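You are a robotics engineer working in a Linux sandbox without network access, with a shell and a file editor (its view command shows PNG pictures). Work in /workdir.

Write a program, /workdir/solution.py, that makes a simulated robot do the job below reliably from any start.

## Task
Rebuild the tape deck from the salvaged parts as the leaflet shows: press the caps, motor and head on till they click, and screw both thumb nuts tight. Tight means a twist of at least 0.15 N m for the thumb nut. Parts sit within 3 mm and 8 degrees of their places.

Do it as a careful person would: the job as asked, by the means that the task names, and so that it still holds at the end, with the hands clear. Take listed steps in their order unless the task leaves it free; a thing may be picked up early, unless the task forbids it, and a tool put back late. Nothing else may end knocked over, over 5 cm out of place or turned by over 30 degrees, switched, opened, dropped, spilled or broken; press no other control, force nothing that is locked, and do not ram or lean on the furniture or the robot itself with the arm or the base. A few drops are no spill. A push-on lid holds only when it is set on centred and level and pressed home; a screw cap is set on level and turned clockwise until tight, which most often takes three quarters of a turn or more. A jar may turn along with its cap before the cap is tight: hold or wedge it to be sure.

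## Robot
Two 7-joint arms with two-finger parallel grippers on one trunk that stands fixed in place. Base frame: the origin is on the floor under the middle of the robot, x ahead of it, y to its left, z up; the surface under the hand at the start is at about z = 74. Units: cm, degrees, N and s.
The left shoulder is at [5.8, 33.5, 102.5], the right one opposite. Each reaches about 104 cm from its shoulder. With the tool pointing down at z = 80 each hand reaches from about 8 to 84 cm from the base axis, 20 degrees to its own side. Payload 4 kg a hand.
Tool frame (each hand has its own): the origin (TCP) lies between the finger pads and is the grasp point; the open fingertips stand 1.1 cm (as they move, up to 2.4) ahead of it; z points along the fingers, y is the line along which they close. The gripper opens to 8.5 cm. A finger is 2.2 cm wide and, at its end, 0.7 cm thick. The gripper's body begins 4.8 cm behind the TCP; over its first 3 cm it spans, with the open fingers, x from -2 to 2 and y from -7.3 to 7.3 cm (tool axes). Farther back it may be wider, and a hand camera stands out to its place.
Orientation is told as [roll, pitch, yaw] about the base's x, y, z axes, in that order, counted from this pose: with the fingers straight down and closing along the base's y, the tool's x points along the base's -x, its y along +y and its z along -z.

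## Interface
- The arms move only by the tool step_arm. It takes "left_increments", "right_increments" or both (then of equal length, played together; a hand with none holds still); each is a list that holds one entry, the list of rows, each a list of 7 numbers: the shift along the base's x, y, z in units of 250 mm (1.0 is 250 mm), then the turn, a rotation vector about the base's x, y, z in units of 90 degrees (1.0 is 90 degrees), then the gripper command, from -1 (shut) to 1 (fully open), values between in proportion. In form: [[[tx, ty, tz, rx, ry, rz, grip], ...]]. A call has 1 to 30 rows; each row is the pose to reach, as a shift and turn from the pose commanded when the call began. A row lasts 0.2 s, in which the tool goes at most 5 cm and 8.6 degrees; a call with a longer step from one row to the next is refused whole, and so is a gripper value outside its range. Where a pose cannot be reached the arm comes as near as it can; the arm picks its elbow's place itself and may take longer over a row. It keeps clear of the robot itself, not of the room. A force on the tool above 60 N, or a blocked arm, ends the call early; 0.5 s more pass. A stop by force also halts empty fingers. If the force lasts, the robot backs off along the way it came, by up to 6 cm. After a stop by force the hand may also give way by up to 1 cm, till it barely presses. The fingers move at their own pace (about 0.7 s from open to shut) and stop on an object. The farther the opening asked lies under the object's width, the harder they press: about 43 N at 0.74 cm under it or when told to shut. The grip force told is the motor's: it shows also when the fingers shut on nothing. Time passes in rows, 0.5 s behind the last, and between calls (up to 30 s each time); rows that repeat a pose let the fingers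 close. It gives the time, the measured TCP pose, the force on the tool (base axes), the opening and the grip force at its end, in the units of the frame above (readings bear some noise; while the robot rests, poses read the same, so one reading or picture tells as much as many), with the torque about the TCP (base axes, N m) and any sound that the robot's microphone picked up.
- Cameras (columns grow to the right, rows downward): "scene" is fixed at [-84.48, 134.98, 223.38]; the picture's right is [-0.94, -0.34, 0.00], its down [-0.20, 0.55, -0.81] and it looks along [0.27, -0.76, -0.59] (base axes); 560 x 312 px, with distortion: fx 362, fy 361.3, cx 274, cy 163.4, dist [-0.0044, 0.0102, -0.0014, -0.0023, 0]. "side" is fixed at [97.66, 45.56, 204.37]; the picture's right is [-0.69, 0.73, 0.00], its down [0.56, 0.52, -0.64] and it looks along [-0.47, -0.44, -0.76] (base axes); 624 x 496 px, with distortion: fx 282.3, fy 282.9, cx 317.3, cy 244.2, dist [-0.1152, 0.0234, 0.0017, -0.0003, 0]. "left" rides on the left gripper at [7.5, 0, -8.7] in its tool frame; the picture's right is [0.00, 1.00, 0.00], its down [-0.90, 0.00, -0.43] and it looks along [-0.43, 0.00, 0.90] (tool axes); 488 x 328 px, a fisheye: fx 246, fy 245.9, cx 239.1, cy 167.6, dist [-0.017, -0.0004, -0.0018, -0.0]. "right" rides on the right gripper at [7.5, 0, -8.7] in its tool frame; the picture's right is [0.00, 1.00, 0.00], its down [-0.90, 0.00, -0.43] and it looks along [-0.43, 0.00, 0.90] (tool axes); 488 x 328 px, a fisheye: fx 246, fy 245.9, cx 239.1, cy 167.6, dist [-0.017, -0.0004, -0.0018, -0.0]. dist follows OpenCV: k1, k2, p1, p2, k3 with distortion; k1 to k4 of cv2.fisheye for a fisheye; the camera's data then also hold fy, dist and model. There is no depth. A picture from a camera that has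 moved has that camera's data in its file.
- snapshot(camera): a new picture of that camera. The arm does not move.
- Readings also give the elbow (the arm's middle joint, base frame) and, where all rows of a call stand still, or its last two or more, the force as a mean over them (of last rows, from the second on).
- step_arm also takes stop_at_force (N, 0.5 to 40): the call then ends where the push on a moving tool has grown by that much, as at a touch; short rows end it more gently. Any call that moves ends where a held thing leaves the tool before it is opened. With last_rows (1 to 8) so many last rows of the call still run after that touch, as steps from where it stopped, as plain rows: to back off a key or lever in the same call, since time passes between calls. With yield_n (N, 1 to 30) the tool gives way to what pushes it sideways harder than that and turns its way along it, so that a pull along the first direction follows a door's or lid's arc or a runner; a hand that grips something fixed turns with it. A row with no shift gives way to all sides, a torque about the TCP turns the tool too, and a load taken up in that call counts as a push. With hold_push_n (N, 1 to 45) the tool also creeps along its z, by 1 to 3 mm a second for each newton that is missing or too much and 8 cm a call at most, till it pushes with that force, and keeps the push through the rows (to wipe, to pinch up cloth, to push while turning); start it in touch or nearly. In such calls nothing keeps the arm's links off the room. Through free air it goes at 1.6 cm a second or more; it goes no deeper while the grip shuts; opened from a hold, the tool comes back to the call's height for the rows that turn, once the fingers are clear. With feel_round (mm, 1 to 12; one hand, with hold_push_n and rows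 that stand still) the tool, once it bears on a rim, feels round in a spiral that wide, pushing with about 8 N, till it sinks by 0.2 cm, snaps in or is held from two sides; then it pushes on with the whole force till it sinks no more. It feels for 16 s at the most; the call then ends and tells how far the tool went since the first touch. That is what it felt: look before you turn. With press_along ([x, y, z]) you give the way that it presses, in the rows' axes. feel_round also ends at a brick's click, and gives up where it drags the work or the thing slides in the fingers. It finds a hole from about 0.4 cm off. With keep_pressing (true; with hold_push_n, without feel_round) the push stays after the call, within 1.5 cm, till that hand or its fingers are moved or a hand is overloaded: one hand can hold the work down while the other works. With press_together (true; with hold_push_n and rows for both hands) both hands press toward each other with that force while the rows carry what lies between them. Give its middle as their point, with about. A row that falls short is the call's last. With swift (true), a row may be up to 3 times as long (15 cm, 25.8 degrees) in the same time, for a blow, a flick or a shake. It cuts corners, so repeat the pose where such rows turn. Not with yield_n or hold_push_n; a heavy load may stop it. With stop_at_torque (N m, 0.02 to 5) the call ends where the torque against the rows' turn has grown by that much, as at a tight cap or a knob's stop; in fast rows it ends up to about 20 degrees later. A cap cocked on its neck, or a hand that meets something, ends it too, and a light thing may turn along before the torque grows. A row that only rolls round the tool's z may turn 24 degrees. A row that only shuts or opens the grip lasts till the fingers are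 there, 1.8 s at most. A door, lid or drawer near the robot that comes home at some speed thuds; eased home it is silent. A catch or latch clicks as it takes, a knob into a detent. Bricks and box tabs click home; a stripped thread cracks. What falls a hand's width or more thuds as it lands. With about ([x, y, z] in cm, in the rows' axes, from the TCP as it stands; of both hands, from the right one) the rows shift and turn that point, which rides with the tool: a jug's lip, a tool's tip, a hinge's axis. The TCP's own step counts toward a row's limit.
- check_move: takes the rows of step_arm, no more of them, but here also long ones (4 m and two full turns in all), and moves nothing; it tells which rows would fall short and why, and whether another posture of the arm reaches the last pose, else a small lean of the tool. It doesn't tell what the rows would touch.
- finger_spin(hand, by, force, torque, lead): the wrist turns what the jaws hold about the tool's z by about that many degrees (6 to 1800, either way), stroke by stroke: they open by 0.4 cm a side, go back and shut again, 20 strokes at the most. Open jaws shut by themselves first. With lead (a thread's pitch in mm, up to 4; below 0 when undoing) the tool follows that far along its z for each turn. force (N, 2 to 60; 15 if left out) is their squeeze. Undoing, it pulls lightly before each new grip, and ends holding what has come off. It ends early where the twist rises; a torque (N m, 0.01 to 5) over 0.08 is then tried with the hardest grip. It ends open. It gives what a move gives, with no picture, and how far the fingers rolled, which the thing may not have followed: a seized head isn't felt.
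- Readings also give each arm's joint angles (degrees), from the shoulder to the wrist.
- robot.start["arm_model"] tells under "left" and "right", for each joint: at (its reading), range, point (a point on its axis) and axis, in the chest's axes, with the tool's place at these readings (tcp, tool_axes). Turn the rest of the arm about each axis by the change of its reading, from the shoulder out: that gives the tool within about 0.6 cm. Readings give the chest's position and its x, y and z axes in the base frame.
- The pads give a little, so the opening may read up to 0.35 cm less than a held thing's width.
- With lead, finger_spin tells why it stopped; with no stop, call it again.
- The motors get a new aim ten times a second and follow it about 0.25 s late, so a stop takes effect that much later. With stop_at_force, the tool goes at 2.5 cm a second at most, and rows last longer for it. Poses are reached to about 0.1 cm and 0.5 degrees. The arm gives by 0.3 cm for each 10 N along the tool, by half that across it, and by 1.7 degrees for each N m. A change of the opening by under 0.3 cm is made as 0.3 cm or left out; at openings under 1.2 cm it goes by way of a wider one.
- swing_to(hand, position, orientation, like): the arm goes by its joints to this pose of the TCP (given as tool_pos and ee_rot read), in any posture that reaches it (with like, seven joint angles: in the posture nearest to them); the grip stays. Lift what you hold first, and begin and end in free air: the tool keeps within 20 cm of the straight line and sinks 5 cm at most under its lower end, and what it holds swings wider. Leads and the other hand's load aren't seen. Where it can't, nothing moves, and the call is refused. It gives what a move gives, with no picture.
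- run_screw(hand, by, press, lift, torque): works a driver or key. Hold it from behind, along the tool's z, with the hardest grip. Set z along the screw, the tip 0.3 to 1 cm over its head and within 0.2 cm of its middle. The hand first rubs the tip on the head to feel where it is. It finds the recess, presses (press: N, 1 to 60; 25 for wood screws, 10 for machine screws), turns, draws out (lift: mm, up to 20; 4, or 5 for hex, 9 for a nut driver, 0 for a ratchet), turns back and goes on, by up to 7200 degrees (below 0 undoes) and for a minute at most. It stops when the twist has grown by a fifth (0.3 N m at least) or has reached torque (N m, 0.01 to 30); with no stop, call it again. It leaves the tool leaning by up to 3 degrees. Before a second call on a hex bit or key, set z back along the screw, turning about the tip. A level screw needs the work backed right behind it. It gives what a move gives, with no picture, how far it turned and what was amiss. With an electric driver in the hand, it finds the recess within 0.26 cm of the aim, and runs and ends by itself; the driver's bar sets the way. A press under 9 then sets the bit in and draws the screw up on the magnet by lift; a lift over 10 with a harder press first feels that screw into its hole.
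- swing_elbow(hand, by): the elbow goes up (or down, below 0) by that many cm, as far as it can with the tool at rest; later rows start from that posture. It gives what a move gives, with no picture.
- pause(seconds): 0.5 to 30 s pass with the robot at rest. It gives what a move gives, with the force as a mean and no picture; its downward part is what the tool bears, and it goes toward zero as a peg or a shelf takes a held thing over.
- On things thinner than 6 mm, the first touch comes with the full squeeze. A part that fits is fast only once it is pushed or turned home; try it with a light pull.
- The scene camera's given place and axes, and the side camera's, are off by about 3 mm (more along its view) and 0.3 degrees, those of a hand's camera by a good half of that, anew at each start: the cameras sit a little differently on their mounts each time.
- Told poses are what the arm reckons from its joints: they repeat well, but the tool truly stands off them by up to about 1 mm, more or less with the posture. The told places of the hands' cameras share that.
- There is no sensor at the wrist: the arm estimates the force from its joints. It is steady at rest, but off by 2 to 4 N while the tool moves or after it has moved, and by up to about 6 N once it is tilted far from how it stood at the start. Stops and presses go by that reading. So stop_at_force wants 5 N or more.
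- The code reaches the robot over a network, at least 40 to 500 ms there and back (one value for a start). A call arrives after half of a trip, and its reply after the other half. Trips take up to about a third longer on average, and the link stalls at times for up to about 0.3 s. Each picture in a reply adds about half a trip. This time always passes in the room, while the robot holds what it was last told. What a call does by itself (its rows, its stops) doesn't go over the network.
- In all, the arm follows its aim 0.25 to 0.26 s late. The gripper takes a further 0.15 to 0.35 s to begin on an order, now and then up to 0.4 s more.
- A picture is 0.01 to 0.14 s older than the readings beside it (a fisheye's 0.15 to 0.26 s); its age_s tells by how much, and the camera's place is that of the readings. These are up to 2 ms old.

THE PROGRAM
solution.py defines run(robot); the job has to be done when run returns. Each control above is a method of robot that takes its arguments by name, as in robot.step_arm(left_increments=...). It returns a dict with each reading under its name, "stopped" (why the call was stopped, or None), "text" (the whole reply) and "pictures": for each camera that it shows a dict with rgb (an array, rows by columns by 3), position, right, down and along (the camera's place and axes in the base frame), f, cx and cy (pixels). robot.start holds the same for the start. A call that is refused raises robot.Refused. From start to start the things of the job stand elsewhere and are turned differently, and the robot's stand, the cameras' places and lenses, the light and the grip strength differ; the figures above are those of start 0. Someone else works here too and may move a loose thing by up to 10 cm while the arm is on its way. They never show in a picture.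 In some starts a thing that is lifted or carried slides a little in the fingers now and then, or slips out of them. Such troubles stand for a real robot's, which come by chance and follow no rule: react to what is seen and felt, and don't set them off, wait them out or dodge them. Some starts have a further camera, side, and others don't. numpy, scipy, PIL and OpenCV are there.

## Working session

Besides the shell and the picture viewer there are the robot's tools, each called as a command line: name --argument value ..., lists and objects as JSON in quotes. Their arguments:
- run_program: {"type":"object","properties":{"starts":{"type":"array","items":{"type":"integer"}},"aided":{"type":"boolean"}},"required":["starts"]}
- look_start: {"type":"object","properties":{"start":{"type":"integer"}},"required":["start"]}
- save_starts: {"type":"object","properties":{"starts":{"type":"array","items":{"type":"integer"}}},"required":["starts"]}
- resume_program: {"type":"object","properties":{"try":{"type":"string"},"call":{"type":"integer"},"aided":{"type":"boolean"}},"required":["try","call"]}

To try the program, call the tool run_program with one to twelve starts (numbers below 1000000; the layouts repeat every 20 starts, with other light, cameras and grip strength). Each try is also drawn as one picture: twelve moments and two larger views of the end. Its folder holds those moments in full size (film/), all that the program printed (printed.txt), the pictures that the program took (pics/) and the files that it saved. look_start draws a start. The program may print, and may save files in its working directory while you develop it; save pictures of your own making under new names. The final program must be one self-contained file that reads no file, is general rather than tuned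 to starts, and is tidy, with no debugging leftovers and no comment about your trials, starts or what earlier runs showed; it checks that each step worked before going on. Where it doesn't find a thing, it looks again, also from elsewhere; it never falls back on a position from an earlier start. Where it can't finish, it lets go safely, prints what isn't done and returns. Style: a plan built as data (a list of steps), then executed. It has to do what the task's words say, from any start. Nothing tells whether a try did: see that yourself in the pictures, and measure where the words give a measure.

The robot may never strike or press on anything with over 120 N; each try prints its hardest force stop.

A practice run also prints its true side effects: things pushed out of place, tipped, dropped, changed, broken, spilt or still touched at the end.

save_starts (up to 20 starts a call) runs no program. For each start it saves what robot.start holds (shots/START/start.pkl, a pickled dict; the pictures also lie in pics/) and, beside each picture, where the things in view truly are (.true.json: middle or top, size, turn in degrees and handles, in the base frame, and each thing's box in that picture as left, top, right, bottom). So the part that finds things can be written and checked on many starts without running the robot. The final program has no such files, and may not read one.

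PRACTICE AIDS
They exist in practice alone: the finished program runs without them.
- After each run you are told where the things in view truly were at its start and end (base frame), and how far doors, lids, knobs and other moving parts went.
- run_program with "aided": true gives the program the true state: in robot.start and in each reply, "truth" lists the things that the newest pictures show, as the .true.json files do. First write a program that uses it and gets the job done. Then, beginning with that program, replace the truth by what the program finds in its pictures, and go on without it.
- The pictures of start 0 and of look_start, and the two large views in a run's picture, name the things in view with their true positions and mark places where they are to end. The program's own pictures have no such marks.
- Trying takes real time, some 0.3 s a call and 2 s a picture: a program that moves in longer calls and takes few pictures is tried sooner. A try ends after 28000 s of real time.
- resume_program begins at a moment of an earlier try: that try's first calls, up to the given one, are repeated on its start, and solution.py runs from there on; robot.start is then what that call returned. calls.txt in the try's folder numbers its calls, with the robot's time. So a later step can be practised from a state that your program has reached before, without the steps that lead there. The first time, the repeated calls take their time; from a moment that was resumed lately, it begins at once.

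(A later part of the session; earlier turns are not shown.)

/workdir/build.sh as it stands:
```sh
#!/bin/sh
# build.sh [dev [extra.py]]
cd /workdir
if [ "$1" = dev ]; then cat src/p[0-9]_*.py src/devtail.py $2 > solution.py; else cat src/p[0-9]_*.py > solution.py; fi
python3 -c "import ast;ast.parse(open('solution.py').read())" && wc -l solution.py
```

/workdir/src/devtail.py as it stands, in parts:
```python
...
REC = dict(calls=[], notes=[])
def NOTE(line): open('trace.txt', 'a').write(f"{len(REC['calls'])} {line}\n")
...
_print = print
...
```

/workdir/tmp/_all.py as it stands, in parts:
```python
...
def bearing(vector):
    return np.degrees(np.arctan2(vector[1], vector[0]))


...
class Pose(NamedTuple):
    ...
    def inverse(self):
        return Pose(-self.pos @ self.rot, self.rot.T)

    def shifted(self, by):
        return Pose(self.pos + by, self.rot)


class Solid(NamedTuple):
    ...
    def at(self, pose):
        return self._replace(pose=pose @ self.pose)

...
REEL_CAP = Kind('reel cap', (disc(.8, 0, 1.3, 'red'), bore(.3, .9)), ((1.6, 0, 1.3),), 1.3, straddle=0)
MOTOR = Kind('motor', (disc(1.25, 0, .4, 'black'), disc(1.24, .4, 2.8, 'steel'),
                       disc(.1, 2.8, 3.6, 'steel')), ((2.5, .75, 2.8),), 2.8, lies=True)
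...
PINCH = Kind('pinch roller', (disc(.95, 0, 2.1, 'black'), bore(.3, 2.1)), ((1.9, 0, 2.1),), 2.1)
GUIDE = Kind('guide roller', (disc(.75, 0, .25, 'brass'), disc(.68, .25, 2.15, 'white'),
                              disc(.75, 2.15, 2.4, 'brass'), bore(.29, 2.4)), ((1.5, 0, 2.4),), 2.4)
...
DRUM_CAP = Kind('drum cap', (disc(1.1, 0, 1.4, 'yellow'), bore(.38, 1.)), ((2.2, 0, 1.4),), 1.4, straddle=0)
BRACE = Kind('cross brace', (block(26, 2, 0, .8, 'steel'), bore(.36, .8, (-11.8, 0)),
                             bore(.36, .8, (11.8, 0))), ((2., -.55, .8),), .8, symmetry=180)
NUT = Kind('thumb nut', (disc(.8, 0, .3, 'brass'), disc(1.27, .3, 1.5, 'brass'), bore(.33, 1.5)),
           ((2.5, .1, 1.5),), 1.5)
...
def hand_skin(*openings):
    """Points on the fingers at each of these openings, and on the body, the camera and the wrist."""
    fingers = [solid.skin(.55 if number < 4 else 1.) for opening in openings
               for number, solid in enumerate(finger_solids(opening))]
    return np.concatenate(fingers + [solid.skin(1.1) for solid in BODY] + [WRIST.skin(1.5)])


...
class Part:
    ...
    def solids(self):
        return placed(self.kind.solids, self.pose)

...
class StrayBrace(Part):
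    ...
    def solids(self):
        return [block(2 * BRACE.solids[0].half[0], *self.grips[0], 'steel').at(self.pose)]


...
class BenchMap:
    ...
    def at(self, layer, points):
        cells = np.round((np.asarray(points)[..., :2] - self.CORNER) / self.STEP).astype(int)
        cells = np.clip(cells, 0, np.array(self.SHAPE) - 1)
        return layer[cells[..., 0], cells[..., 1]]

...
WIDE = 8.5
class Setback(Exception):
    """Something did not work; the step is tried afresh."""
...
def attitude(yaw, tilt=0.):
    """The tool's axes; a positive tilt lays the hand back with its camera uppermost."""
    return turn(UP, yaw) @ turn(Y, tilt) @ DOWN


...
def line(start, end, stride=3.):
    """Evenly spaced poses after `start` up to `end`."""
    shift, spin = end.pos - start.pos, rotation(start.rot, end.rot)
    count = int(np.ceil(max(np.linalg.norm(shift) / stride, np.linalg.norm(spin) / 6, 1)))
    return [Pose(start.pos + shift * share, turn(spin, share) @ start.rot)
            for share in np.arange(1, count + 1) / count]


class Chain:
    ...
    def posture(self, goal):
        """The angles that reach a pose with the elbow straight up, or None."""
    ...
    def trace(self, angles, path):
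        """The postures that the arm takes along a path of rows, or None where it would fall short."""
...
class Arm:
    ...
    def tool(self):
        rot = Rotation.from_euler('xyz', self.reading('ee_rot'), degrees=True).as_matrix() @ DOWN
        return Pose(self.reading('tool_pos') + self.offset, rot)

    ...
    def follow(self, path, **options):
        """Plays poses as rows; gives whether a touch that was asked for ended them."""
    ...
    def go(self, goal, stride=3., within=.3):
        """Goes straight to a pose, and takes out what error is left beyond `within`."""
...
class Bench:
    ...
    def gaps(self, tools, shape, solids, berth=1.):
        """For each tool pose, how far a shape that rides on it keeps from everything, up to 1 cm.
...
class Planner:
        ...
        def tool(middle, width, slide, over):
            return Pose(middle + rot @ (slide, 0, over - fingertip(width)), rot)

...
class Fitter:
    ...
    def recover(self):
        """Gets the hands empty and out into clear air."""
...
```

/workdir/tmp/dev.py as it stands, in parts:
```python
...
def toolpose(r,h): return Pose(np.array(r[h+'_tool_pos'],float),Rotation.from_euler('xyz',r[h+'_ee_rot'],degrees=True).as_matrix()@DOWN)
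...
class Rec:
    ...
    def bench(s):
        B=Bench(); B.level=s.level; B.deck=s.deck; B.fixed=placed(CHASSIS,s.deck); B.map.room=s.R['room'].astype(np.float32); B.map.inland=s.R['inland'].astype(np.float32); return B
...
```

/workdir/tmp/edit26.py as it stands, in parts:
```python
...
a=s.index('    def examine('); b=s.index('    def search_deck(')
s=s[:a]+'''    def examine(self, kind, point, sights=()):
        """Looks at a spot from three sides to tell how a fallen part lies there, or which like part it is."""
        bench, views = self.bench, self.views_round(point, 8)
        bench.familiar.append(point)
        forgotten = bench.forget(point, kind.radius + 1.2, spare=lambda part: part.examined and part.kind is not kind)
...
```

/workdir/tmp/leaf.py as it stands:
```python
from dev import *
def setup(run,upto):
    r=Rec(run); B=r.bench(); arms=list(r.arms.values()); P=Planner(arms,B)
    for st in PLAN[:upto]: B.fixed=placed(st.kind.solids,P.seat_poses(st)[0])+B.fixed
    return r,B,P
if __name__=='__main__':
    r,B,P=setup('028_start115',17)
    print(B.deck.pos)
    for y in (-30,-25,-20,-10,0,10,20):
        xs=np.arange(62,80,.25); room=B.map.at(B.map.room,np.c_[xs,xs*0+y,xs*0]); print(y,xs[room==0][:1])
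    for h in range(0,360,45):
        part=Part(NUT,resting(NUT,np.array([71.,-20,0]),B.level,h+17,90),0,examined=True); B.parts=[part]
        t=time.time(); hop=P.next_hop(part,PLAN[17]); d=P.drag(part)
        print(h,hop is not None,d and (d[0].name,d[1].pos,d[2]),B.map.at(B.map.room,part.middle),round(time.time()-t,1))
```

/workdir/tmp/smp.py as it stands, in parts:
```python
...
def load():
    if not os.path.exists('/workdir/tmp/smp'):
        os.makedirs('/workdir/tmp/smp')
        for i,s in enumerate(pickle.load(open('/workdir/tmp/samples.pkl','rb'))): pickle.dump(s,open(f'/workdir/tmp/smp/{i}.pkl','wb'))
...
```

View /workdir/runs/027_start115/film.png

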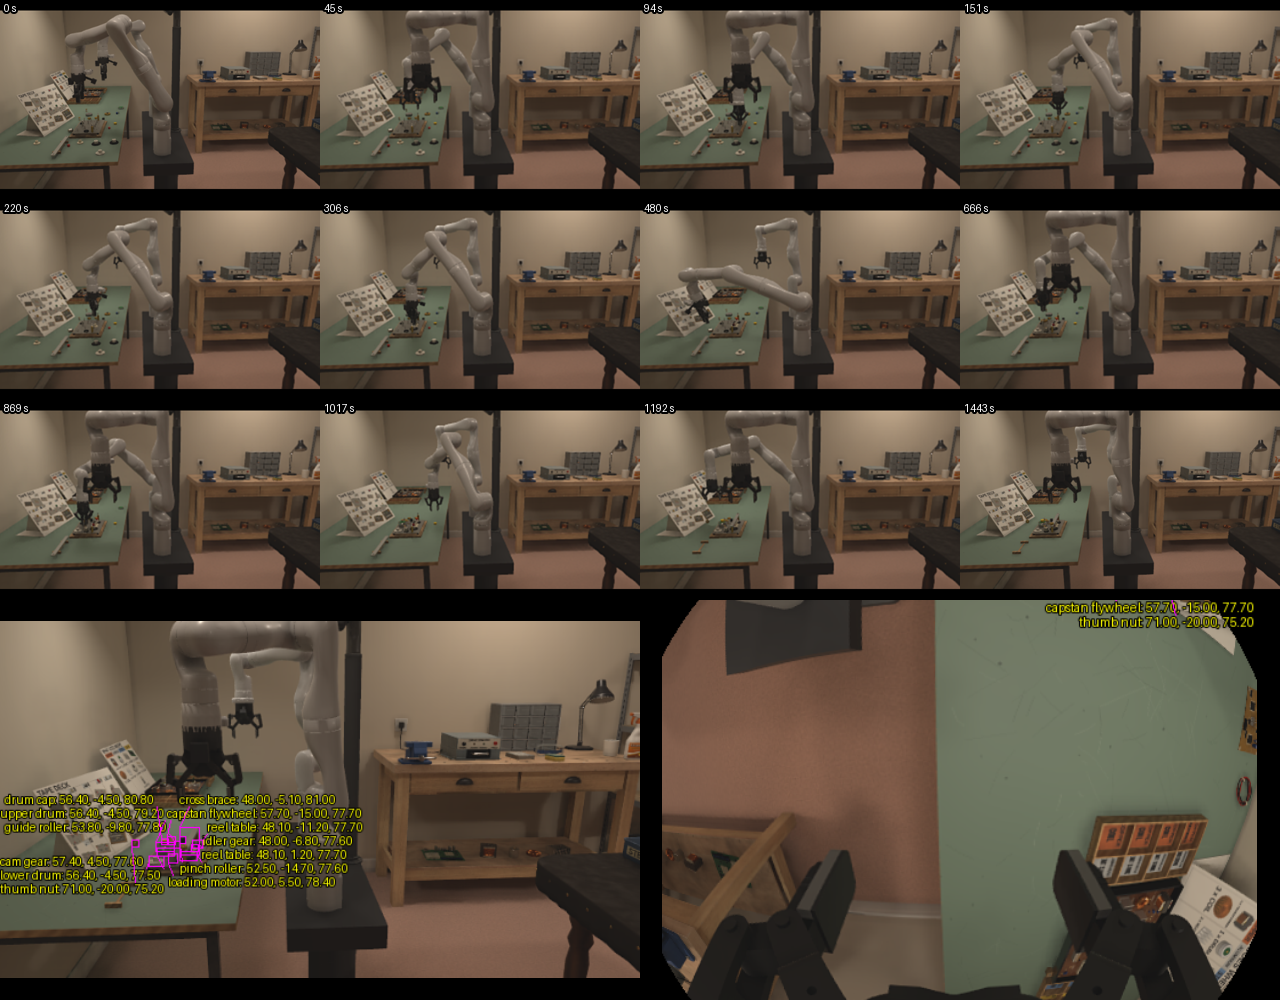

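```bash
cd /workdir; cat > src/x_drop3.py <<'E'

# ---- dev: lets go of parts at the leaflet's foot to practise the recovery there
_carry, _fit = Fitter.carry, Fitter.fit
STATE = dict(drop=0, n=0)
def carry(self, arm):
    if not (self.hop.final and STATE['drop']): return _carry(self, arm)
    STATE['drop'] -= 1; rng = STATE['rng']; a, b = self.hop.route; B = self.bench; kind = arm.load.kind; R = self.rover
    arm.go(a); arm.go(b)
    shape = hand_skin(0, 4); end = None
    for _ in range(200):
        y = rng.uniform(-22, 22); xs = np.arange(12, 35, .25); pts = B.deck(np.c_[xs, xs * 0 + y, xs * 0]); room = B.map.at(B.map.room, pts)
        if not (room == 0).any(): continue
        foot = pts[room == 0][0]; yaw = bearing(b.rot[:, 1]) - 90
        rot = attitude(rng.choice([-90, 90]) + rng.uniform(-15, 15), rng.choice([-1, 1]) * rng.uniform(30, 60))
        cand = Pose(np.array([foot[0] - rng.uniform(1.5, 4), foot[1], B.level + 4.5]) - rot @ arm.load.middle, rot)
        top = Pose(np.array([*cand.pos[:2], 90.]), rot); b2 = Pose(np.array([*b.pos[:2], 90.]), b.rot)
        path = line(arm.tool, b2) + line(b2, top) + line(top, cand)
        if B.gaps(path[2:] + [cand.shifted(X)], shape, B.solids()).min() > .3 and arm.chain.trace(arm.angles, path): end = cand; break
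    if end is None:
        NOTE('no drop spot'); return
    try: arm.go(b2); arm.go(top); arm.go(end.shifted(-1.5 * X))
    except Setback: pass
    load, arm.load = arm.load, None; arm.asked = min(arm.opening + 1.5, WIDE)
    try: arm.follow([arm.tool] + line(arm.tool, end.shifted(X), .8))
    except Setback: pass
    arm.follow([arm.tool] * 6)
    if load: arm.dropped = Part(load.kind, end @ load.pose)
    self.hop = None
    raise Setback('TEST')
def fit(self, step):
    rng = STATE.setdefault('rng', np.random.default_rng(int(abs(self.arms[0].robot.start['pictures']['left']['rgb'].sum()))))
    STATE['drop'] = int(step.kind is not BRACE and rng.random() < (.7 if step.kind in (NUT, GUIDE, PINCH, REEL_CAP, DRUM_CAP, MOTOR) else .25))
    try: _fit(self, step)
    except Stuck as e:
        _print('SKIP', step.kind.name, e, len(REC['calls'])); NOTE(f'SKIP {step.kind.name} {e}'); self.recover(); self.bench.wanted.remove(step.kind)
        STATE['n'] += 1
        if STATE['n'] > 2 or step.kind is BRACE: raise
Fitter.carry, Fitter.fit = carry, fit
def print(*a):
    NOTE('!! ' + ' '.join(map(str, a)))
    if a[0].startswith(('Stopped', 'The', 'pics')): _print(*a)
E
sed -i 's/step.kind in (NUT, GUIDE, PINCH, REEL_CAP, DRUM_CAP, MOTOR)/any(step.kind is k for k in (NUT, GUIDE, PINCH, REEL_CAP, DRUM_CAP, MOTOR))/' src/x_drop3.py
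./build.sh dev src/x_drop3.py; cat tmp/dev.py | head -60; cat tmp/flow.py
```

```text
2327 solution.py
import sys,pickle,glob,json,time
src=''.join(open(f).read() for f in sorted(glob.glob('/workdir/src/p[0-9]_*.py')))
import os
if not os.path.exists('/workdir/tmp/_all.py') or open('/workdir/tmp/_all.py').read()!=src: open('/workdir/tmp/_all.py','w').write(src)
from _all import *
np.set_printoptions(precision=2,suppress=True,linewidth=170)
DOWN=np.diag([-1.,1,-1])
def toolpose(r,h): return Pose(np.array(r[h+'_tool_pos'],float),Rotation.from_euler('xyz',r[h+'_ee_rot'],degrees=True).as_matrix()@DOWN)
def load8(s):
    log,T=pickle.load(open(f'/workdir/runs/008_start{s}/log.pkl','rb')); cams={}; V=[]
    for tag,h,r,c in log:
        cam=cams.setdefault(h,None) or cams.__setitem__(h,Camera(c)) or cams[h]
        v=View(cam,c,np.zeros(3),toolpose(r,h),r[h+'_width']); v.tag=tag; v.h=h; V.append(v)
    for h,cam in cams.items(): cam.tint=bench_tint([v for v in V if v.h==h and v.tag=='survey'],74)
    return V,T
def save(name,rgb,gain=1): cv2.imwrite('/workdir/tmp/'+name+'.png',np.clip(np.asarray(rgb,float)[:,:,::-1]*gain,0,255).astype(np.uint8))
def grid(ims,n,name='v0',gain=1):
    ims=list(ims)
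    while len(ims)%n: ims.append(ims[0]*0)
    save(name,np.vstack([np.hstack(ims[i:i+n]) for i in range(0,len(ims),n)]),gain)
NAME={'idler gear':IDLER,'reel table':REEL,'reel cap':REEL_CAP,'loading motor':MOTOR,'cam gear':CAM,'capstan flywheel':FLYWHEEL,'audio head':HEAD,'pinch roller':PINCH,'guide roller':GUIDE,'lower drum':LOWER_DRUM,'upper drum':UPPER_DRUM,'drum cap':DRUM_CAP,'cross brace':BRACE,'thumb nut':NUT}
def truepose(t):
    k=NAME[t['name']]; R=turn(UP,t['yaw'])@turn(Y,t['tilt']); c=np.array(t['centre'],float)
    if t['tilt']==90 and c[2]<76: c[2]=74+k.radius
    if t['tilt']==0 and t['foot_top_z'][0]==74: c[2]=74+k.length/2
    return k,Pose(c-R[:,2]*k.length/2,R)
def calib8(s):
    V,T=load8(s); C=np.array([t for t in T if t['name']=='cross brace'][0]['centre'])-[10.5,29,-.8]; D={}
    for h in ('left','right'):
        vs=[v for v in V if v.h==h and (v.tag=='cal' or v.tag=='survey')]
        D[h]=calibrate([(v,find_marks(v,match_plate(v,Pose(C))[1])) for v in vs],Pose(C),.03)
    return V,T,D,C
def overlay(v,solids,centre,half=3.5,size=240,label='',gain=1.4):
    u=v.pixels(centre); r=half*246/np.linalg.norm(centre-v.eye); g=np.linspace(r,-r,size)
    U,W=np.meshgrid(u[0]+g,u[1]+g); U=U.astype(np.float32); W=W.astype(np.float32)
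    im=np.clip(cv2.remap(v.rgb,U,W,cv2.INTER_CUBIC)*gain,0,255)
    f=cast(v.eye,cv2.remap(v.rays(),U,W,cv2.INTER_LINEAR),solids).faces; e=(f!=np.roll(f,1,0))|(f!=np.roll(f,1,1)); e&=((np.indices(e.shape)//2).sum(0)%3==0)
    im[e]=(255,0,255); im=np.ascontiguousarray(im.astype(np.uint8)); cv2.putText(im,label,(3,12),0,.42,(255,255,0),1); return im

class Rec:
    """Replay helper: views of a recorded run with the final calibration."""
    def __init__(s,run):
        s.dir=f'/workdir/runs/{run}'; s.R=R=pickle.load(open(s.dir+'/rec.pkl','rb'))
        class Rb: start=R['start']
        s.arms={h:Arm(Rb,h) for h in ('left','right')}
        for h,a in s.arms.items(): a.camera.mount,a.camera.tint,a.offset=R['cams'][h]
        s.deck=Pose(*R['deck']); s.level=R['level']; s.views={}
        for h,a in s.arms.items(): v=a.view(R['start']['pictures'][h]); v.h=h; v.truth=R['start'].get('truth'); s.views[-1-(h=='left')]=v
        for n,(k,kw,L) in enumerate(R['calls'],1):
            if k=='snapshot':
                h=kw['camera']; v=s.arms[h].view(L['pictures'][h]); v.h=h; v.truth=L.get('truth'); s.views[n]=v
            elif 'left_tool_pos' in L:
                for a in s.arms.values(): a.reply=L
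    def bench(s):
        B=Bench(); B.level=s.level; B.deck=s.deck; B.fixed=placed(CHASSIS,s.deck); B.map.room=s.R['room'].astype(np.float32); B.map.inland=s.R['inland'].astype(np.float32); return B
def calls(r,a,b):
    for n in range(a,b+1):
        k,kw,L=r.R['calls'][n-1]
        if k=='snapshot': print(n,'snap',kw['camera']); continue
        h=kw.get('hand') or ('left' if 'left_increments' in kw else 'right')
import glob,sys,re
for f in sorted(glob.glob(f'/workdir/runs/{sys.argv[1]}_*/trace.txt')):
    out=[]; cur=None
    for l in open(f):
        n,l=l.strip().split(' ',1); l=l.strip()
        if l.startswith('!!'):
            if ': TEST' in l: cur=[f"{n} {l[3:].split(':')[0]}:"]; out.append(cur)
            elif cur is not None and not l.startswith(('!! The','!! pics')): cur.append('<'+l.split(': ',1)[-1][:26]+'>')
        elif cur is None: continue
        elif l.startswith('examine'):
            m=re.search(r"\['(.*?) \[.*lean (\d+\*?)",l); t=re.findall(r'\), (\d+)\)',l)
            cur.append(('D' if 'DECK' in l else 'e')+((m.group(2) if m.group(1) in cur[0] else m.group(1)[:5]) if m else '-')+('/'+'|'.join(sorted(set(t))) if t else ''))
        elif l.startswith('SKIP'): cur.append('SKIP'); cur=None
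        elif l.startswith('pressed'): cur.append('OK'); cur=None
    print(f.split('/')[-2][4:],' ; '.join(' '.join(c[:22]) for c in out))
```

run_program --starts '[92,93,94,95,96,97]' --aided true

```text
start 92: the program ran to its end; ended at 2203 s after 892 calls; force stops 0; side effects: none; picture: runs/029_start92/film.png
truly, at the start (base frame, cm): reel table middle [45.1, 28.5, 75.1], turned -22.0 degrees; idler gear middle [44.8, 4.8, 75.0], turned 180.0 degrees; guide roller middle [47.4, 12.2, 75.2], turned 31.0 degrees; reel table middle [53.5, 30.6, 75.1], turned -82.0 degrees; idler gear middle [52.9, 43.4, 75.0], turned 74.0 degrees; guide roller middle [53.9, -16.3, 75.2], turned 17.0 degrees; cam gear middle [44.5, 19.9, 75.0], turned 83.0 degrees; capstan flywheel middle [77.0, -37.2, 75.1], turned -48.0 degrees; pinch roller middle [44.4, -34.9, 75.0], turned -27.0 degrees; lower drum middle [55.6, -22.4, 74.9], turned -13.0 degrees; upper drum middle [64.6, -17.4, 74.8], turned 106.0 degrees; cross brace middle [72.5, 34.0, 75.8], turned -90.0 degrees; loading motor middle [76.6, 2.1, 75.2], turned -76.0 degrees; audio head middle [43.2, -8.6, 74.8], turned 20.0 degrees; drum cap middle [54.9, -39.7, 74.7], turned 10.0 degrees; reel cap middle [65.9, 27.9, 74.6], turned -152.0 degrees
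truly, at the end (base frame, cm): reel table middle [58.1, -1.2, 77.7], turned -21.0 degrees; idler gear middle [58.1, 6.8, 77.6], turned 176.0 degrees; guide roller middle [63.8, 10.8, 77.8], turned 32.0 degrees; reel table middle [58.0, 11.2, 77.7], turned -82.0 degrees; idler gear middle [58.1, 3.2, 77.6], turned 82.0 degrees; guide roller middle [63.9, 0.2, 77.8], turned 16.0 degrees; cam gear middle [67.4, 14.5, 77.6], turned 83.0 degrees; capstan flywheel middle [67.6, -5.0, 77.7], turned -16.0 degrees; pinch roller middle [62.5, -4.8, 77.6], turned 36.0 degrees; lower drum middle [66.4, 5.5, 77.5], turned 45.0 degrees; upper drum middle [66.4, 5.6, 79.2], turned 117.0 degrees; cross brace middle [58.0, 4.9, 81.0], turned -90.0 degrees; loading motor middle [62.0, 15.5, 78.4], turned 105.0 degrees; audio head middle [68.2, 0.2, 77.9], turned 90.0 degrees; drum cap middle [66.4, 5.5, 80.8], turned -149.0 degrees; reel cap middle [58.0, -1.2, 79.5], turned -152.0 degrees
The tape deck is rebuilt.
pics 118 cpu 89 real 1808

start 93: the program ran to its end; ended at 2159 s after 882 calls; force stops 0; side effects: none; picture: runs/029_start93/film.png
truly, at the start (base frame, cm): reel table middle [23.2, 27.0, 75.1], turned 113.0 degrees; idler gear middle [55.4, 11.0, 75.0], turned 63.0 degrees; guide roller middle [50.9, -8.1, 75.2], turned -52.0 degrees; reel table middle [35.3, 45.5, 75.1], turned -121.0 degrees; idler gear middle [64.1, 47.3, 75.0], turned -91.0 degrees; guide roller middle [27.3, -5.1, 75.2], turned 73.0 degrees; cam gear middle [26.4, 38.8, 75.0], turned -115.0 degrees; capstan flywheel middle [24.1, -25.3, 75.1], turned 108.0 degrees; pinch roller middle [46.7, -14.0, 75.0], turned 171.0 degrees; lower drum middle [26.5,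 2.0, 74.9], turned 59.0 degrees; upper drum middle [41.9, -40.1, 74.8], turned 134.0 degrees; cross brace middle [52.5, 39.0, 75.8], turned -90.0 degrees; loading motor middle [44.5, 35.5, 75.2], turned 164.0 degrees; audio head middle [24.9, -12.5, 74.8], turned -179.0 degrees; drum cap middle [36.8, -15.5, 74.7], turned 170.0 degrees; reel cap middle [39.1, 29.9, 74.6], turned 78.0 degrees
truly, at the end (base frame, cm): reel table middle [38.0, 16.2, 77.7], turned 83.0 degrees; idler gear middle [38.0, 11.8, 77.6], turned 66.0 degrees; guide roller middle [43.8, 15.9, 77.8], turned -69.0 degrees; reel table middle [38.0, 3.8, 77.7], turned -120.0 degrees; idler gear middle [38.0, 8.3, 77.6], turned -91.0 degrees; guide roller middle [43.8, 5.2, 77.8], turned 73.0 degrees; cam gear middle [47.3, 19.5, 77.6], turned -144.0 degrees; capstan flywheel middle [47.6, 0.0, 77.7], turned 150.0 degrees; pinch roller middle [42.5, 0.2, 77.6], turned -147.0 degrees; lower drum middle [46.4, 10.6, 77.5], turned 15.0 degrees; upper drum middle [46.4, 10.5, 79.2], turned 164.0 degrees; cross brace middle [38.1, 10.1, 81.0], turned -90.0 degrees; loading motor middle [42.0, 20.5, 78.4], turned -48.0 degrees; audio head middle [48.2, 5.2, 77.9], turned 90.0 degrees; drum cap middle [46.4, 10.5, 80.8], turned 170.0 degrees; thumb nut middle [38.0, 21.8, 82.1], turned 148.0 degrees
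The tape deck is rebuilt.
pics 119 cpu 127 real 1867

start 94: the program ran to its end; ended at 1654 s after 711 calls; force stops 0; side effects: none; picture: runs/029_start94/film.png
truly, at the start (base frame, cm): reel table middle [40.0, 4.7, 75.1], turned 133.0 degrees; idler gear middle [70.1, 6.7, 75.0], turned -17.0 degrees; guide roller middle [39.2, 11.7, 75.2], turned 90.0 degrees; reel table middle [50.0, 33.1, 75.1], turned -15.0 degrees; idler gear middle [49.9, 43.4, 75.0], turned -99.0 degrees; guide roller middle [44.4, -11.2, 75.2], turned 172.0 degrees; cam gear middle [43.3, 24.7, 75.0], turned -88.0 degrees; capstan flywheel middle [47.4, -36.0, 75.1], turned 69.0 degrees; pinch roller middle [47.6, -28.6, 75.0], turned 92.0 degrees; lower drum middle [66.7, -35.6, 74.9], turned -20.0 degrees; upper drum middle [47.0, -19.7, 74.8], turned -26.0 degrees; cross brace middle [67.5, 34.0, 75.8], turned -90.0 degrees; loading motor middle [58.5, 36.8, 75.2], turned 172.0 degrees; audio head middle [35.5, -11.3, 74.8], turned -174.0 degrees; drum cap middle [54.4, -43.0, 74.7], turned 62.0 degrees; reel cap middle [72.6, 23.8, 74.6], turned 137.0 degrees
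truly, at the end (base frame, cm): reel table middle [53.0, 11.2, 77.7], turned 130.0 degrees; idler gear middle [53.0, 6.8, 77.6], turned -21.0 degrees; guide roller middle [58.8, 10.8, 77.8], turned 91.0 degrees; reel table middle [53.0, -1.2, 77.7], turned -54.0 degrees; idler gear middle [53.0, 3.2, 77.6], turned -102.0 degrees; guide roller middle [58.9, 0.2, 77.8], turned 173.0 degrees; cam gear middle [62.4, 14.6, 77.6], turned -86.0 degrees; capstan flywheel middle [62.7, -5.0, 77.7], turned 69.0 degrees; lower drum middle [61.5, 5.5, 77.5], turned -35.0 degrees; upper drum middle [61.4, 5.6, 79.2], turned -26.0 degrees; cross brace middle [53.0, 5.0, 81.0], turned -90.0 degrees; loading motor middle [57.0, 15.5, 78.4], turned 107.0 degrees; audio head middle [63.2, 0.2, 77.9], turned 90.0 degrees; drum cap middle [61.4, 5.5, 80.8], turned 62.0 degrees; thumb nut middle [53.0, 16.8, 82.1], turned -125.0 degrees
The tape deck is rebuilt.
pics 92 cpu 64 real 1466

start 95: the program ran to its end; ended at 2198 s after 878 calls; force stops 0; side effects: none; picture: runs/029_start95/film.png
truly, at the start (base frame, cm): reel table middle [43.6, 19.6, 75.1], turned -161.0 degrees; idler gear middle [78.5, 16.8, 75.0], turned 44.0 degrees; guide roller middle [63.4, -49.3, 75.2], turned 157.0 degrees; reel table middle [33.3, 18.5, 75.1], turned -87.0 degrees; idler gear middle [53.3, 17.5, 75.0], turned -108.0 degrees; guide roller middle [63.8, -26.2, 75.2], turned 166.0 degrees; cam gear middle [39.3, 32.3, 75.0], turned 99.0 degrees; capstan flywheel middle [44.4, -38.9, 75.1], turned -39.0 degrees; pinch roller middle [45.6, -24.2, 75.0], turned 45.0 degrees; lower drum middle [58.9, -37.1, 74.9], turned 135.0 degrees; upper drum middle [34.6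, -56.0, 74.8], turned 78.0 degrees; cross brace middle [62.5, 24.0, 75.8], turned -90.0 degrees; loading motor middle [64.0, -0.7, 75.2], turned 33.0 degrees; audio head middle [36.2, -40.4, 74.8], turned -151.0 degrees; drum cap middle [35.7, -14.5, 74.7], turned -76.0 degrees; reel cap middle [39.0, -5.7, 74.6], turned 6.0 degrees
truly, at the end (base frame, cm): reel table middle [48.0, 1.2, 77.7], turned -161.0 degrees; idler gear middle [48.0, -6.8, 77.6], turned 45.0 degrees; guide roller middle [53.8, -9.8, 77.8], turned 157.0 degrees; reel table middle [48.1, -11.2, 77.7], turned -118.0 degrees; idler gear middle [48.1, -3.2, 77.6], turned -110.0 degrees; guide roller middle [53.8, 0.8, 77.8], turned 166.0 degrees; cam gear middle [57.4, 4.5, 77.6], turned 98.0 degrees; capstan flywheel middle [57.6, -15.0, 77.7], turned 6.0 degrees; pinch roller middle [52.5, -14.8, 77.6], turned 105.0 degrees; lower drum middle [56.4, -4.5, 77.5], turned 136.0 degrees; upper drum middle [56.4, -4.5, 79.2], turned 75.0 degrees; cross brace middle [48.0, -5.0, 81.0], turned -90.0 degrees; loading motor middle [52.0, 5.5, 78.4], turned 16.0 degrees; audio head middle [58.2, -9.8, 77.9], turned 90.0 degrees; drum cap middle [56.4, -4.5, 80.8], turned -77.0 degrees; thumb nut middle [48.0, 6.8, 82.1], turned -30.0 degrees
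The tape deck is rebuilt.
pics 115 cpu 126 real 1866

start 96: the program ran to its end; ended at 1726 s after 661 calls; force stops 0; side effects: none; picture: runs/029_start96/film.png
truly, at the start (base frame, cm): reel table middle [55.4, 27.1, 75.1], turned 171.0 degrees; idler gear middle [43.1, 39.4, 75.0], turned -92.0 degrees; guide roller middle [33.1, -7.2, 75.2], turned -47.0 degrees; reel table middle [36.9, 19.8, 75.1], turned -82.0 degrees; idler gear middle [66.0, 12.5, 75.0], turned -149.0 degrees; guide roller middle [47.9, -30.6, 75.2], turned 158.0 degrees; cam gear middle [51.4, 35.6, 75.0], turned 39.0 degrees; capstan flywheel middle [61.1, -41.6, 75.1], turned 124.0 degrees; pinch roller middle [53.5, -17.6, 75.0], turned -49.0 degrees; lower drum middle [43.9, -23.5, 74.9], turned -108.0 degrees; upper drum middle [35.6, 1.1, 74.8], turned -23.0 degrees; cross brace middle [62.5, 29.0, 75.8], turned -90.0 degrees; loading motor middle [33.9, 12.6, 75.2], turned 85.0 degrees; audio head middle [67.5, -5.0, 74.8], turned 96.0 degrees; drum cap middle [37.3, -15.9, 74.7], turned 133.0 degrees; reel cap middle [47.9, 27.1, 74.6], turned -170.0 degrees
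truly, at the end (base frame, cm): reel table middle [48.0, 6.3, 77.7], turned 171.0 degrees; idler gear middle [48.1, -1.8, 77.6], turned -113.0 degrees; guide roller middle [53.8, -4.8, 77.8], turned -47.0 degrees; reel table middle [48.0, -6.2, 77.7], turned -82.0 degrees; idler gear middle [48.1, 1.8, 77.6], turned -150.0 degrees; guide roller middle [53.8, 5.8, 77.8], turned 158.0 degrees; cam gear middle [57.4, 9.5, 77.6], turned 40.0 degrees; capstan flywheel middle [57.6, -10.0, 77.7], turned 155.0 degrees; pinch roller middle [52.6, -9.8, 77.6], turned 26.0 degrees; lower drum middle [56.5, 0.5, 77.5], turned -124.0 degrees; upper drum middle [56.4, 0.5, 79.2], turned -23.0 degrees; cross brace middle [48.1, 0.0, 81.0], turned -90.0 degrees; loading motor middle [52.0, 10.5, 78.4], turned -143.0 degrees; audio head middle [58.2, -4.8, 77.9], turned -90.0 degrees; drum cap middle [56.4, 0.5, 80.8], turned 163.0 degrees; thumb nut middle [48.0, -11.8, 82.1], turned -43.0 degrees
The tape deck is rebuilt.
pics 86 cpu 83 real 1481

start 97: the program ran to its end; ended at 1533 s after 666 calls; force stops 0; side effects: none; picture: runs/029_start97/film.png
truly, at the start (base frame, cm): reel table middle [47.6, 30.8, 75.1], turned -93.0 degrees; idler gear middle [47.5, 19.4, 75.0], turned 172.0 degrees; guide roller middle [37.4, -24.1, 75.2], turned -129.0 degrees; reel table middle [37.0, 13.1, 75.1], turned 125.0 degrees; idler gear middle [55.6, 33.3, 75.0], turned -152.0 degrees; guide roller middle [57.8, -43.9, 75.2], turned -21.0 degrees; cam gear middle [53.8, 21.5, 75.0], turned -3.0 degrees; capstan flywheel middle [36.9, -16.6, 75.1], turned -180.0 degrees; pinch roller middle [43.9, -38.8, 75.0], turned 69.0 degrees; lower drum middle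 [64.8, -24.7, 74.9], turned 8.0 degrees; upper drum middle [37.5, -32.3, 74.8], turned 65.0 degrees; cross brace middle [62.5, 24.0, 75.8], turned -90.0 degrees; loading motor middle [66.5, 3.8, 75.2], turned -93.0 degrees; audio head middle [48.5, -25.8, 74.8], turned -126.0 degrees; drum cap middle [33.2, -45.7, 74.7], turned -56.0 degrees; reel cap middle [37.9, -1.3, 74.6], turned -34.0 degrees
truly, at the end (base frame, cm): reel table middle [48.0, -11.2, 77.7], turned -93.0 degrees; idler gear middle [48.1, -3.2, 77.6], turned 171.0 degrees; guide roller middle [53.8, 0.7, 77.8], turned -128.0 degrees; reel table middle [48.0, 1.2, 77.7], turned 124.0 degrees; idler gear middle [48.0, -6.8, 77.6], turned -157.0 degrees; guide roller middle [53.8, -9.8, 77.8], turned -22.0 degrees; cam gear middle [57.4, 4.5, 77.6], turned -1.0 degrees; capstan flywheel middle [57.6, -14.9, 77.7], turned -180.0 degrees; lower drum middle [56.4, -4.5, 77.5], turned 10.0 degrees; upper drum middle [56.4, -4.5, 79.2], turned 60.0 degrees; cross brace middle [48.0, -5.1, 81.0], turned -90.0 degrees; loading motor middle [52.0, 5.5, 78.4], turned 163.0 degrees; audio head middle [58.2, -9.8, 77.9], turned 90.0 degrees; drum cap middle [56.4, -4.5, 80.8], turned -55.0 degrees; thumb nut middle [48.0, 6.8, 82.1], turned 52.0 degrees
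The tape deck is rebuilt.
pics 82 cpu 58 real 1361
```

```bash
cd /workdir; python3 tmp/flow.py 029; echo; grep -h "drag\|no drop\|did not go\|SKIP\|REFUSED\|   # " runs/029_*/trace.txt | cut -c1-200 | grep -v "finger_spin" | head -60
```

```text
start92 645 drum cap: e90/90 <it slipped out of the fing> e180/180 <it slipped out of the fing> e90/90 e90/90 <it slipped out of the fing> e0/0 OK
start93 157 reel table: e0/0 e0/0 OK
start94 159 reel table: e0/0 e0/0 OK
start95 245 reel cap: e90/90 e90 e180 e90 e90 e0 OK
start96 524 drum cap: e0/0 OK
start97 

168 no drop spot
189 no drop spot
223 no drop spot
378 no drop spot
409 no drop spot
532    # step_arm stopped in row 6 (right hand): the held thing left the tool; the commanded pose is now the measured one []
675    # step_arm stopped in row 17 (left hand): the held thing left the tool; the commanded pose is now the measured one []
703    # step_arm stopped in row 14 (left hand): the held thing left the tool; the commanded pose is now the measured one []
757    # step_arm stopped in row 2 (left hand): the held thing left the tool; the commanded pose is now the measured one []
847 no drop spot
874 no drop spot
879    # step_arm None ['the right tool went since the first touch: [-0.02, 0.03, -0.07]']
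252 no drop spot
456 no drop spot
464    # step_arm stopped in row 3 (left hand): it sank and bears again, or is held from two sides; the commanded pose is now the measured one ['the left tool went since the first touch: [-0.08, 0.14,
546 no drop spot
597 no drop spot
630 no drop spot
654 no drop spot
681 no drop spot
734 no drop spot
819 no drop spot
278 no drop spot
340 no drop spot
348    # step_arm stopped in row 3 (left hand): it sank and bears again, or is held from two sides; the commanded pose is now the measured one ['the left tool went since the first touch: [-0.03, -0.14
399 no drop spot
438 no drop spot
471 no drop spot
599 no drop spot
692 no drop spot
87 no drop spot
205 no drop spot
594    # step_arm stopped in row 3 (right hand): it sank and bears again, or is held from two sides; the commanded pose is now the measured one ['the right tool went since the first touch: [-0.12, -0.
619 no drop spot
645 no drop spot
669 no drop spot
692    # step_arm stopped in row 4 (right hand): the held thing left the tool; the commanded pose is now the measured one []
772 no drop spot
862 no drop spot
87 no drop spot
158 no drop spot
180 no drop spot
249 no drop spot
257    # step_arm stopped in row 3 (left hand): it sank and bears again, or is held from two sides; the commanded pose is now the measured one ['the left tool went since the first touch: [-0.15, -0.05
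282 no drop spot
309 no drop spot
389 no drop spot
466 no drop spot
617 no drop spot
643 no drop spot
160 no drop spot
184 no drop spot
218 no drop spot
268 no drop spot
276    # step_arm stopped in row 3 (left hand): it sank and bears again, or is held from two sides; the commanded pose is now the measured one ['the left tool went since the first touch: [-0.13, 0.01,
403 no drop spot
620 no drop spot
```

```bash
cd /workdir; awk '$1>=515 && $1<=800' runs/029_start92/trace.txt | cut -c1-210
```

```text
520    pressed proud=0.01 
520 plan upper drum at [ 64.6  -17.37  74.78] lean 0: right stage pick (60, 0) held [0.   0.   2.27] open 6.9 put (60, 0) [ 52.07 -14.9   76.25] cruise 78.2 0.6s
527 plan upper drum at [ 64.66 -17.36  74.78] lean 0: right stage pick (60, 0) held [0.   0.   2.27] open 6.9 put (60, 0) [ 52.07 -14.9   76.25] cruise 78.2 0.3s
532    # step_arm stopped in row 6 (right hand): the held thing left the tool; the commanded pose is now the measured one []
532 !! upper drum: stopped in row 6 (right hand): the held thing left the tool; the commanded pose is now the measured one
533 !! right hand: it slipped out of the fingers
539    look_at [ 52.19 -14.91  73.97] () [ 53.79 -12.03  90.96]
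550    examine upper drum at [ 58.6  -16.51  74.78]: ['upper drum [ 58.62 -16.48  74.78] lean 0'] truth {((58.6, -16.5, 74.8), 0)} 4s
550 plan upper drum at [ 58.62 -16.48  74.78] lean 0: right stage pick (-120, 0) held [0.   0.   2.27] open 6.9 put (-120, 0) [ 52.07 -14.9   76.25] cruise 78.2 0.6s
555 plan upper drum at [ 58.59 -16.43  74.78] lean 0: right stage pick (-120, 0) held [0.   0.   2.27] open 6.9 put (-120, 0) [ 52.07 -14.9   76.25] cruise 78.2 0.6s
577    examine upper drum at [ 52.2  -15.03  74.78]: ['upper drum [ 52.21 -15.03  74.78] lean 0'] truth {((52.1, -15.1, 74.8), 0)} 5s
577 plan upper drum at [ 52.21 -15.03  74.78] lean 0: left final pick (0, 0) held [0.   0.   2.27] open 6.9 put (15, 0) [66.47  5.59 80.64] cruise 86.9 0.2s
584 plan upper drum at [ 52.11 -15.01  74.78] lean 0: left final pick (0, 0) held [0.   0.   2.27] open 6.9 put (15, 0) [66.47  5.59 80.64] cruise 86.9 0.2s
593    in hand [-0.01  0.12  2.28] from [0.02 0.12 2.28] w 5.28
598    seated d=[ 0.01 -0.13 -0.01] F=[-1.6  2.   3.2] 
604    pressed proud=0.02 
604 plan drum cap at [ 55.07 -39.6   74.67] lean 0: right stage pick (105, 0) held [0.   0.   2.65] open 3.7 put (105, 0) [ 47.07 -12.4   76.63] cruise 80.1 0.8s
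612 plan drum cap at [ 54.98 -39.58  74.67] lean 0: right stage pick (105, 0) held [0.   0.   2.65] open 3.7 put (105, 0) [ 47.07 -12.4   76.63] cruise 80.1 0.5s
623 plan drum cap at [ 47.21 -12.39  74.67] lean 0: left final pick (120, 0) held [0.   0.   2.65] open 3.7 put (120, 0) [66.47  5.59 82.67] cruise 85.8 0.2s
631 plan drum cap at [ 47.22 -12.4   74.67] lean 0: left final pick (105, 0) held [0.   0.   2.65] open 3.7 put (105, 0) [66.47  5.59 82.67] cruise 85.8 0.2s
645 !! drum cap: TEST
652    look_at [77.13 23.03 73.97] () [74.33 24.66 91.02]
663    examine drum cap at [79.32 26.19 75.07]: ['drum cap [79.31 26.16 75.07] lean 90'] truth {((79.3, 26.1, 75.1), 90)} 1s
663 plan drum cap at [79.31 26.16 75.07] lean 90: left stage pick (-52, -25) held [-0.63 -0.    2.19] open 3.7 put (-92, 65) [64.52 40.88 76.18] cruise 80.3 0.9s
668 plan drum cap at [79.29 26.17 75.07] lean 90: left stage pick (-53, -25) held [-0.63  0.    2.19] open 3.7 put (-93, 65) [64.48 40.88 76.18] cruise 80.3 1.0s
675    # step_arm stopped in row 17 (left hand): the held thing left the tool; the commanded pose is now the measured one []
675 !! drum cap: it slipped out of the fingers
682    look_at [65.28 41.81 73.97] () [65.31 38.58 90.98]
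693    examine drum cap at [67.17 33.46 74.67]: ['drum cap [67.23 33.55 74.67] lean 180'] truth {((67.2, 33.5, 74.7), 180)} 1s
693 plan drum cap at [67.23 33.55 74.67] lean 180: left stage pick (-90, -25) held [-0.3   0.    1.76] open 3.7 put (110, 68) [63.81 39.69 76.09] cruise 78.8 4.7s
698 plan drum cap at [67.22 33.55 74.67] lean 180: left stage pick (-90, -25) held [-0.3   0.    1.76] open 3.7 put (110, 68) [63.81 39.69 76.09] cruise 78.8 4.7s
703    # step_arm stopped in row 14 (left hand): the held thing left the tool; the commanded pose is now the measured one []
703 !! drum cap: it slipped out of the fingers
710    look_at [66.74 35.83 73.97] () [63.9  34.22 90.94]
721    examine drum cap at [68.65 35.09 75.07]: ['drum cap [68.65 35.09 75.07] lean 90'] truth {((68.6, 35.0, 75.1), 90)} 1s
721 plan drum cap at [68.65 35.09 75.07] lean 90: left stage pick (177, 0) held [-0.   -0.7   1.62] open 2.9 put (177, 0) [59.57 32.6  76.69] cruise 78.7 1.8s
726 plan drum cap at [68.66 35.06 75.07] lean 90: left stage pick (177, 0) held [ 0.   -0.7   1.62] open 2.9 put (177, 0) [59.57 32.6  76.69] cruise 78.7 1.6s
748    examine drum cap at [59.63 32.63 75.07]: ['drum cap [59.59 32.77 75.07] lean 90'] truth {((59.6, 32.7, 75.1), 90)} 1s
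748 plan drum cap at [59.59 32.77 75.07] lean 90: left stage pick (-93, -25) held [-0.63  0.    2.19] open 3.7 put (-93, 65) [64.48 38.38 76.18] cruise 78.8 0.9s
753 plan drum cap at [59.61 32.86 75.07] lean 90: left stage pick (-94, -25) held [-0.63 -0.    2.19] open 3.7 put (-94, 65) [64.44 38.38 76.18] cruise 78.8 0.8s
757    # step_arm stopped in row 2 (left hand): the held thing left the tool; the commanded pose is now the measured one []
757 !! drum cap: it slipped out of the fingers
763    look_at [59.61 32.81 73.97] () [59.68 29.47 90.96]
774    examine drum cap at [59.82 35.56 74.67]: ['drum cap [59.81 35.47 74.67] lean 0'] truth {((59.8, 35.4, 74.7), 0)} 1s
774 plan drum cap at [59.81 35.47 74.67] lean 0: left final pick (-120, 0) held [0.   0.   2.65] open 3.7 put (-120, 0) [66.47  5.59 82.67] cruise 85.8 0.2s
779 plan drum cap at [59.82 35.45 74.67] lean 0: left final pick (-120, 0) held [0.   0.   2.65] open 3.7 put (-120, 0) [66.47  5.59 82.67] cruise 85.8 0.2s
787    in hand [ 0.01 -0.07  2.6 ] from [ 0.02 -0.04  2.6 ] w 2.17
792    seated d=[ 0.06 -0.04  0.12] F=[-1.9  1.3  3.4] 
799    push 15 F=[-4.7  1.7 15.2] 
800    push 22 F=[-6.4  1.6 21.2] 
```

```bash
cd /workdir/tmp; cat > dsp.py <<'E'
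from dev import *
from leaf import setup
import collections
for run in ('029_start92','029_start95','029_start97'):
  r,B,P=setup(run,12); rng=np.random.default_rng(0)
  for arm in r.arms.values():
    C=collections.Counter(); shape=hand_skin(0,4)
    b=Pose(B.deck([0,0,8]),attitude(arm.side*90)); ang0=arm.chain.posture(b)
    for _ in range(150):
        y = rng.uniform(-22, 22); xs = np.arange(12, 35, .25); pts = B.deck(np.c_[xs, xs * 0 + y, xs * 0]); room = B.map.at(B.map.room, pts)
        if not (room == 0).any(): C['noleaf']+=1; continue
        foot = pts[room == 0][0]
        rot = attitude(rng.uniform(-180, 180), rng.choice([-1, 1]) * rng.uniform(30, 60))
        cand = Pose(np.array([foot[0] - rng.uniform(1.5, 5), foot[1], B.level + 3.5]) - rot @ np.array([0,0,1.8]), rot)
        top = Pose(np.array([*cand.pos[:2], 88.]), rot); b2 = Pose(np.array([*b.pos[:2], 88.]), b.rot)
        path = line(b, b2) + line(b2, top) + line(top, cand)
        g=B.gaps(path[2:] + [cand.shifted(X)], shape, B.solids(),0).min() > .1; t=bool(arm.chain.trace(ang0, path))
        C[g,t]+=1
    print(run,arm.name,dict(C))
E
python3 dsp.py
```

```text
029_start92 left {(np.False_, False): 101, (np.False_, True): 11, (np.True_, True): 6, 'noleaf': 1, (np.True_, False): 31}
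029_start92 right {(np.False_, False): 104, (np.True_, True): 11, (np.False_, True): 6, (np.True_, False): 27, 'noleaf': 2}
029_start95 left {(np.False_, False): 76, 'noleaf': 38, (np.True_, False): 20, (np.False_, True): 7, (np.True_, True): 9}
029_start95 right {(np.False_, False): 71, 'noleaf': 29, (np.False_, True): 27, (np.True_, True): 11, (np.True_, False): 12}
029_start97 left {(np.False_, False): 89, (np.False_, True): 16, (np.True_, True): 12, 'noleaf': 9, (np.True_, False): 24}
029_start97 right {(np.False_, False): 95, (np.True_, True): 13, (np.False_, True): 13, 'noleaf': 3, (np.True_, False): 26}
```

```bash
cd /workdir/tmp; python3 - <<'E'
from dev import *
R=pickle.load(open('../runs/029_start92/rec.pkl','rb'))
for a,b in ((669,676),(699,704),(754,758)):
    for m in range(a,b+1):
        k,kw,L=R['calls'][m-1]
        if k!='step_arm': print(m,k); continue
        h='left'; tool=toolpose(L,h); T=[t for t in L.get('truth') or [] if 'drum cap' in t['name']]
        print(m,len(kw['left_increments'][0]),tool.pos,L[h+'_ee_rot'],'w',L[h+'_width'],'gf',L[h+'_grip_force'],L[h+'_force'],(L['stopped'] or '')[:30],T and (T[0]['centre'],T[0]['tilt'],tool.inverse()(T[0]['centre'])))
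    print()
E
```

```text
669 2 [77.24 28.85 82.25] [-0.1, -24.7, -53.0] w 3.69 gf 0.1 [-0.6, 1.2, 1.2]  ([79.3, 26.1, 75.1], 90, array([-0.13,  0.  ,  7.93]))
670 2 [77.29 28.88 82.22] [0.1, -25.2, -53.6] w 3.69 gf 0.1 [0.4, 1.3, 0.7]  ([79.3, 26.1, 75.1], 90, array([-0.07, -0.05,  7.9 ]))
671 2 [77.19 28.93 82.2 ] [0.1, -25.2, -53.1] w 3.69 gf 0.0 [0.5, 1.1, 0.5]  ([79.3, 26.1, 75.1], 90, array([-0.17, -0.03,  7.93]))
672 13 [78.82 26.93 76.82] [-0.1, -24.7, -53.0] w 3.69 gf 0.1 [0.0, 0.5, 1.4]  ([79.3, 26.1, 75.1], 90, array([-0.15, -0.11,  1.96]))
673 2 [78.81 26.96 76.78] [-0.2, -24.7, -53.0] w 2.13 gf 37.9 [0.1, 0.1, 1.3]  ([79.4, 26.1, 75.1], 90, array([-0.24, -0.04,  1.96]))
674 3 [78.76 26.8  80.38] [0.0, -24.9, -53.5] w 2.13 gf 37.7 [0.5, -0.5, 0.5]  ([79.4, 26.0, 78.7], 90, array([-0.22,  0.04,  1.95]))
675 18 [65.23 40.26 80.34] [4.0, 59.9, -88.1] w 0.0 gf 30.4 [-1.0, 0.2, 2.5] stopped in row 17 (left hand): ([67.2, 33.5, 74.7], 180, array([-8.3 ,  1.95, -2.94]))
676 3 [65.1  37.64 81.8 ] [3.9, 59.8, -88.1] w 0.0 gf 30.2 [-1.6, 1.1, 2.5]  ([67.2, 33.5, 74.7], 180, array([-8.25,  1.96,  0.07]))

699 2 [67.21 37.21 82.28] [-0.2, -25.0, -89.7] w 3.76 gf 0.1 [-0.6, 0.0, 3.0]  ([67.2, 33.5, 74.7], 180, array([-0.16,  0.  ,  8.44]))
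700 14 [67.2  34.66 76.84] [0.1, -25.2, -90.3] w 3.76 gf 0.1 [-0.8, -0.4, 1.9]  ([67.2, 33.5, 74.7], 180, array([-0.14,  0.  ,  2.43]))
701 2 [67.19 34.67 76.85] [0.1, -25.2, -90.3] w 2.09 gf 38.0 [-0.7, -0.5, 2.2]  ([67.2, 33.5, 74.7], 180, array([-0.14,  0.01,  2.44]))
702 2 [67.18 34.62 78.84] [0.1, -25.2, -90.3] w 2.09 gf 37.7 [0.0, 0.5, 1.2]  ([67.2, 33.4, 76.7], 180, array([-0.19,  0.02,  2.46]))
703 26 [65.62 37.11 78.95] [40.8, 12.8, -152.3] w 0.0 gf 30.4 [0.5, 0.2, 2.6] stopped in row 14 (left hand): ([68.8, 35.1, 75.1], 86, array([ 0.98, -0.26,  5.29]))
704 3 [64.27 38.56 81.13] [40.8, 12.8, -152.3] w 0.0 gf 30.3 [0.7, -0.5, 1.2]  ([68.6, 35.0, 75.1], 90, array([ 0.79, -0.25,  8.19]))

754 2 [59.85 36.29 82.29] [0.0, -24.9, -94.2] w 3.69 gf 0.0 [-0.9, 0.2, 1.7]  ([59.6, 32.7, 75.1], 90, array([-0.24,  0.01,  8.04]))
755 14 [59.59 33.72 76.72] [0.0, -24.9, -94.1] w 3.69 gf 0.0 [-0.5, 0.8, 2.0]  ([59.6, 32.7, 75.1], 90, array([-0.24,  0.08,  1.9 ]))
756 2 [59.6  33.74 76.75] [0.0, -24.9, -94.1] w 2.13 gf 38.3 [-0.4, 0.9, 2.2]  ([59.5, 32.7, 75.1], 90, array([-0.25, -0.03,  1.94]))
757 2 [59.61 33.7  78.81] [-0.1, -25.1, -94.6] w 0.0 gf 30.8 [-0.9, 0.2, 0.1] stopped in row 2 (left hand):  ([59.8, 35.4, 74.7], 0, array([3.29, 0.06, 3.  ]))
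758 4 [59.72 34.98 81.58] [0.0, -25.0, -94.6] w 0.0 gf 30.0 [-1.4, 0.7, 0.9]  ([59.8, 35.4, 74.7], 0, array([3.29, 0.05, 6.06]))
```

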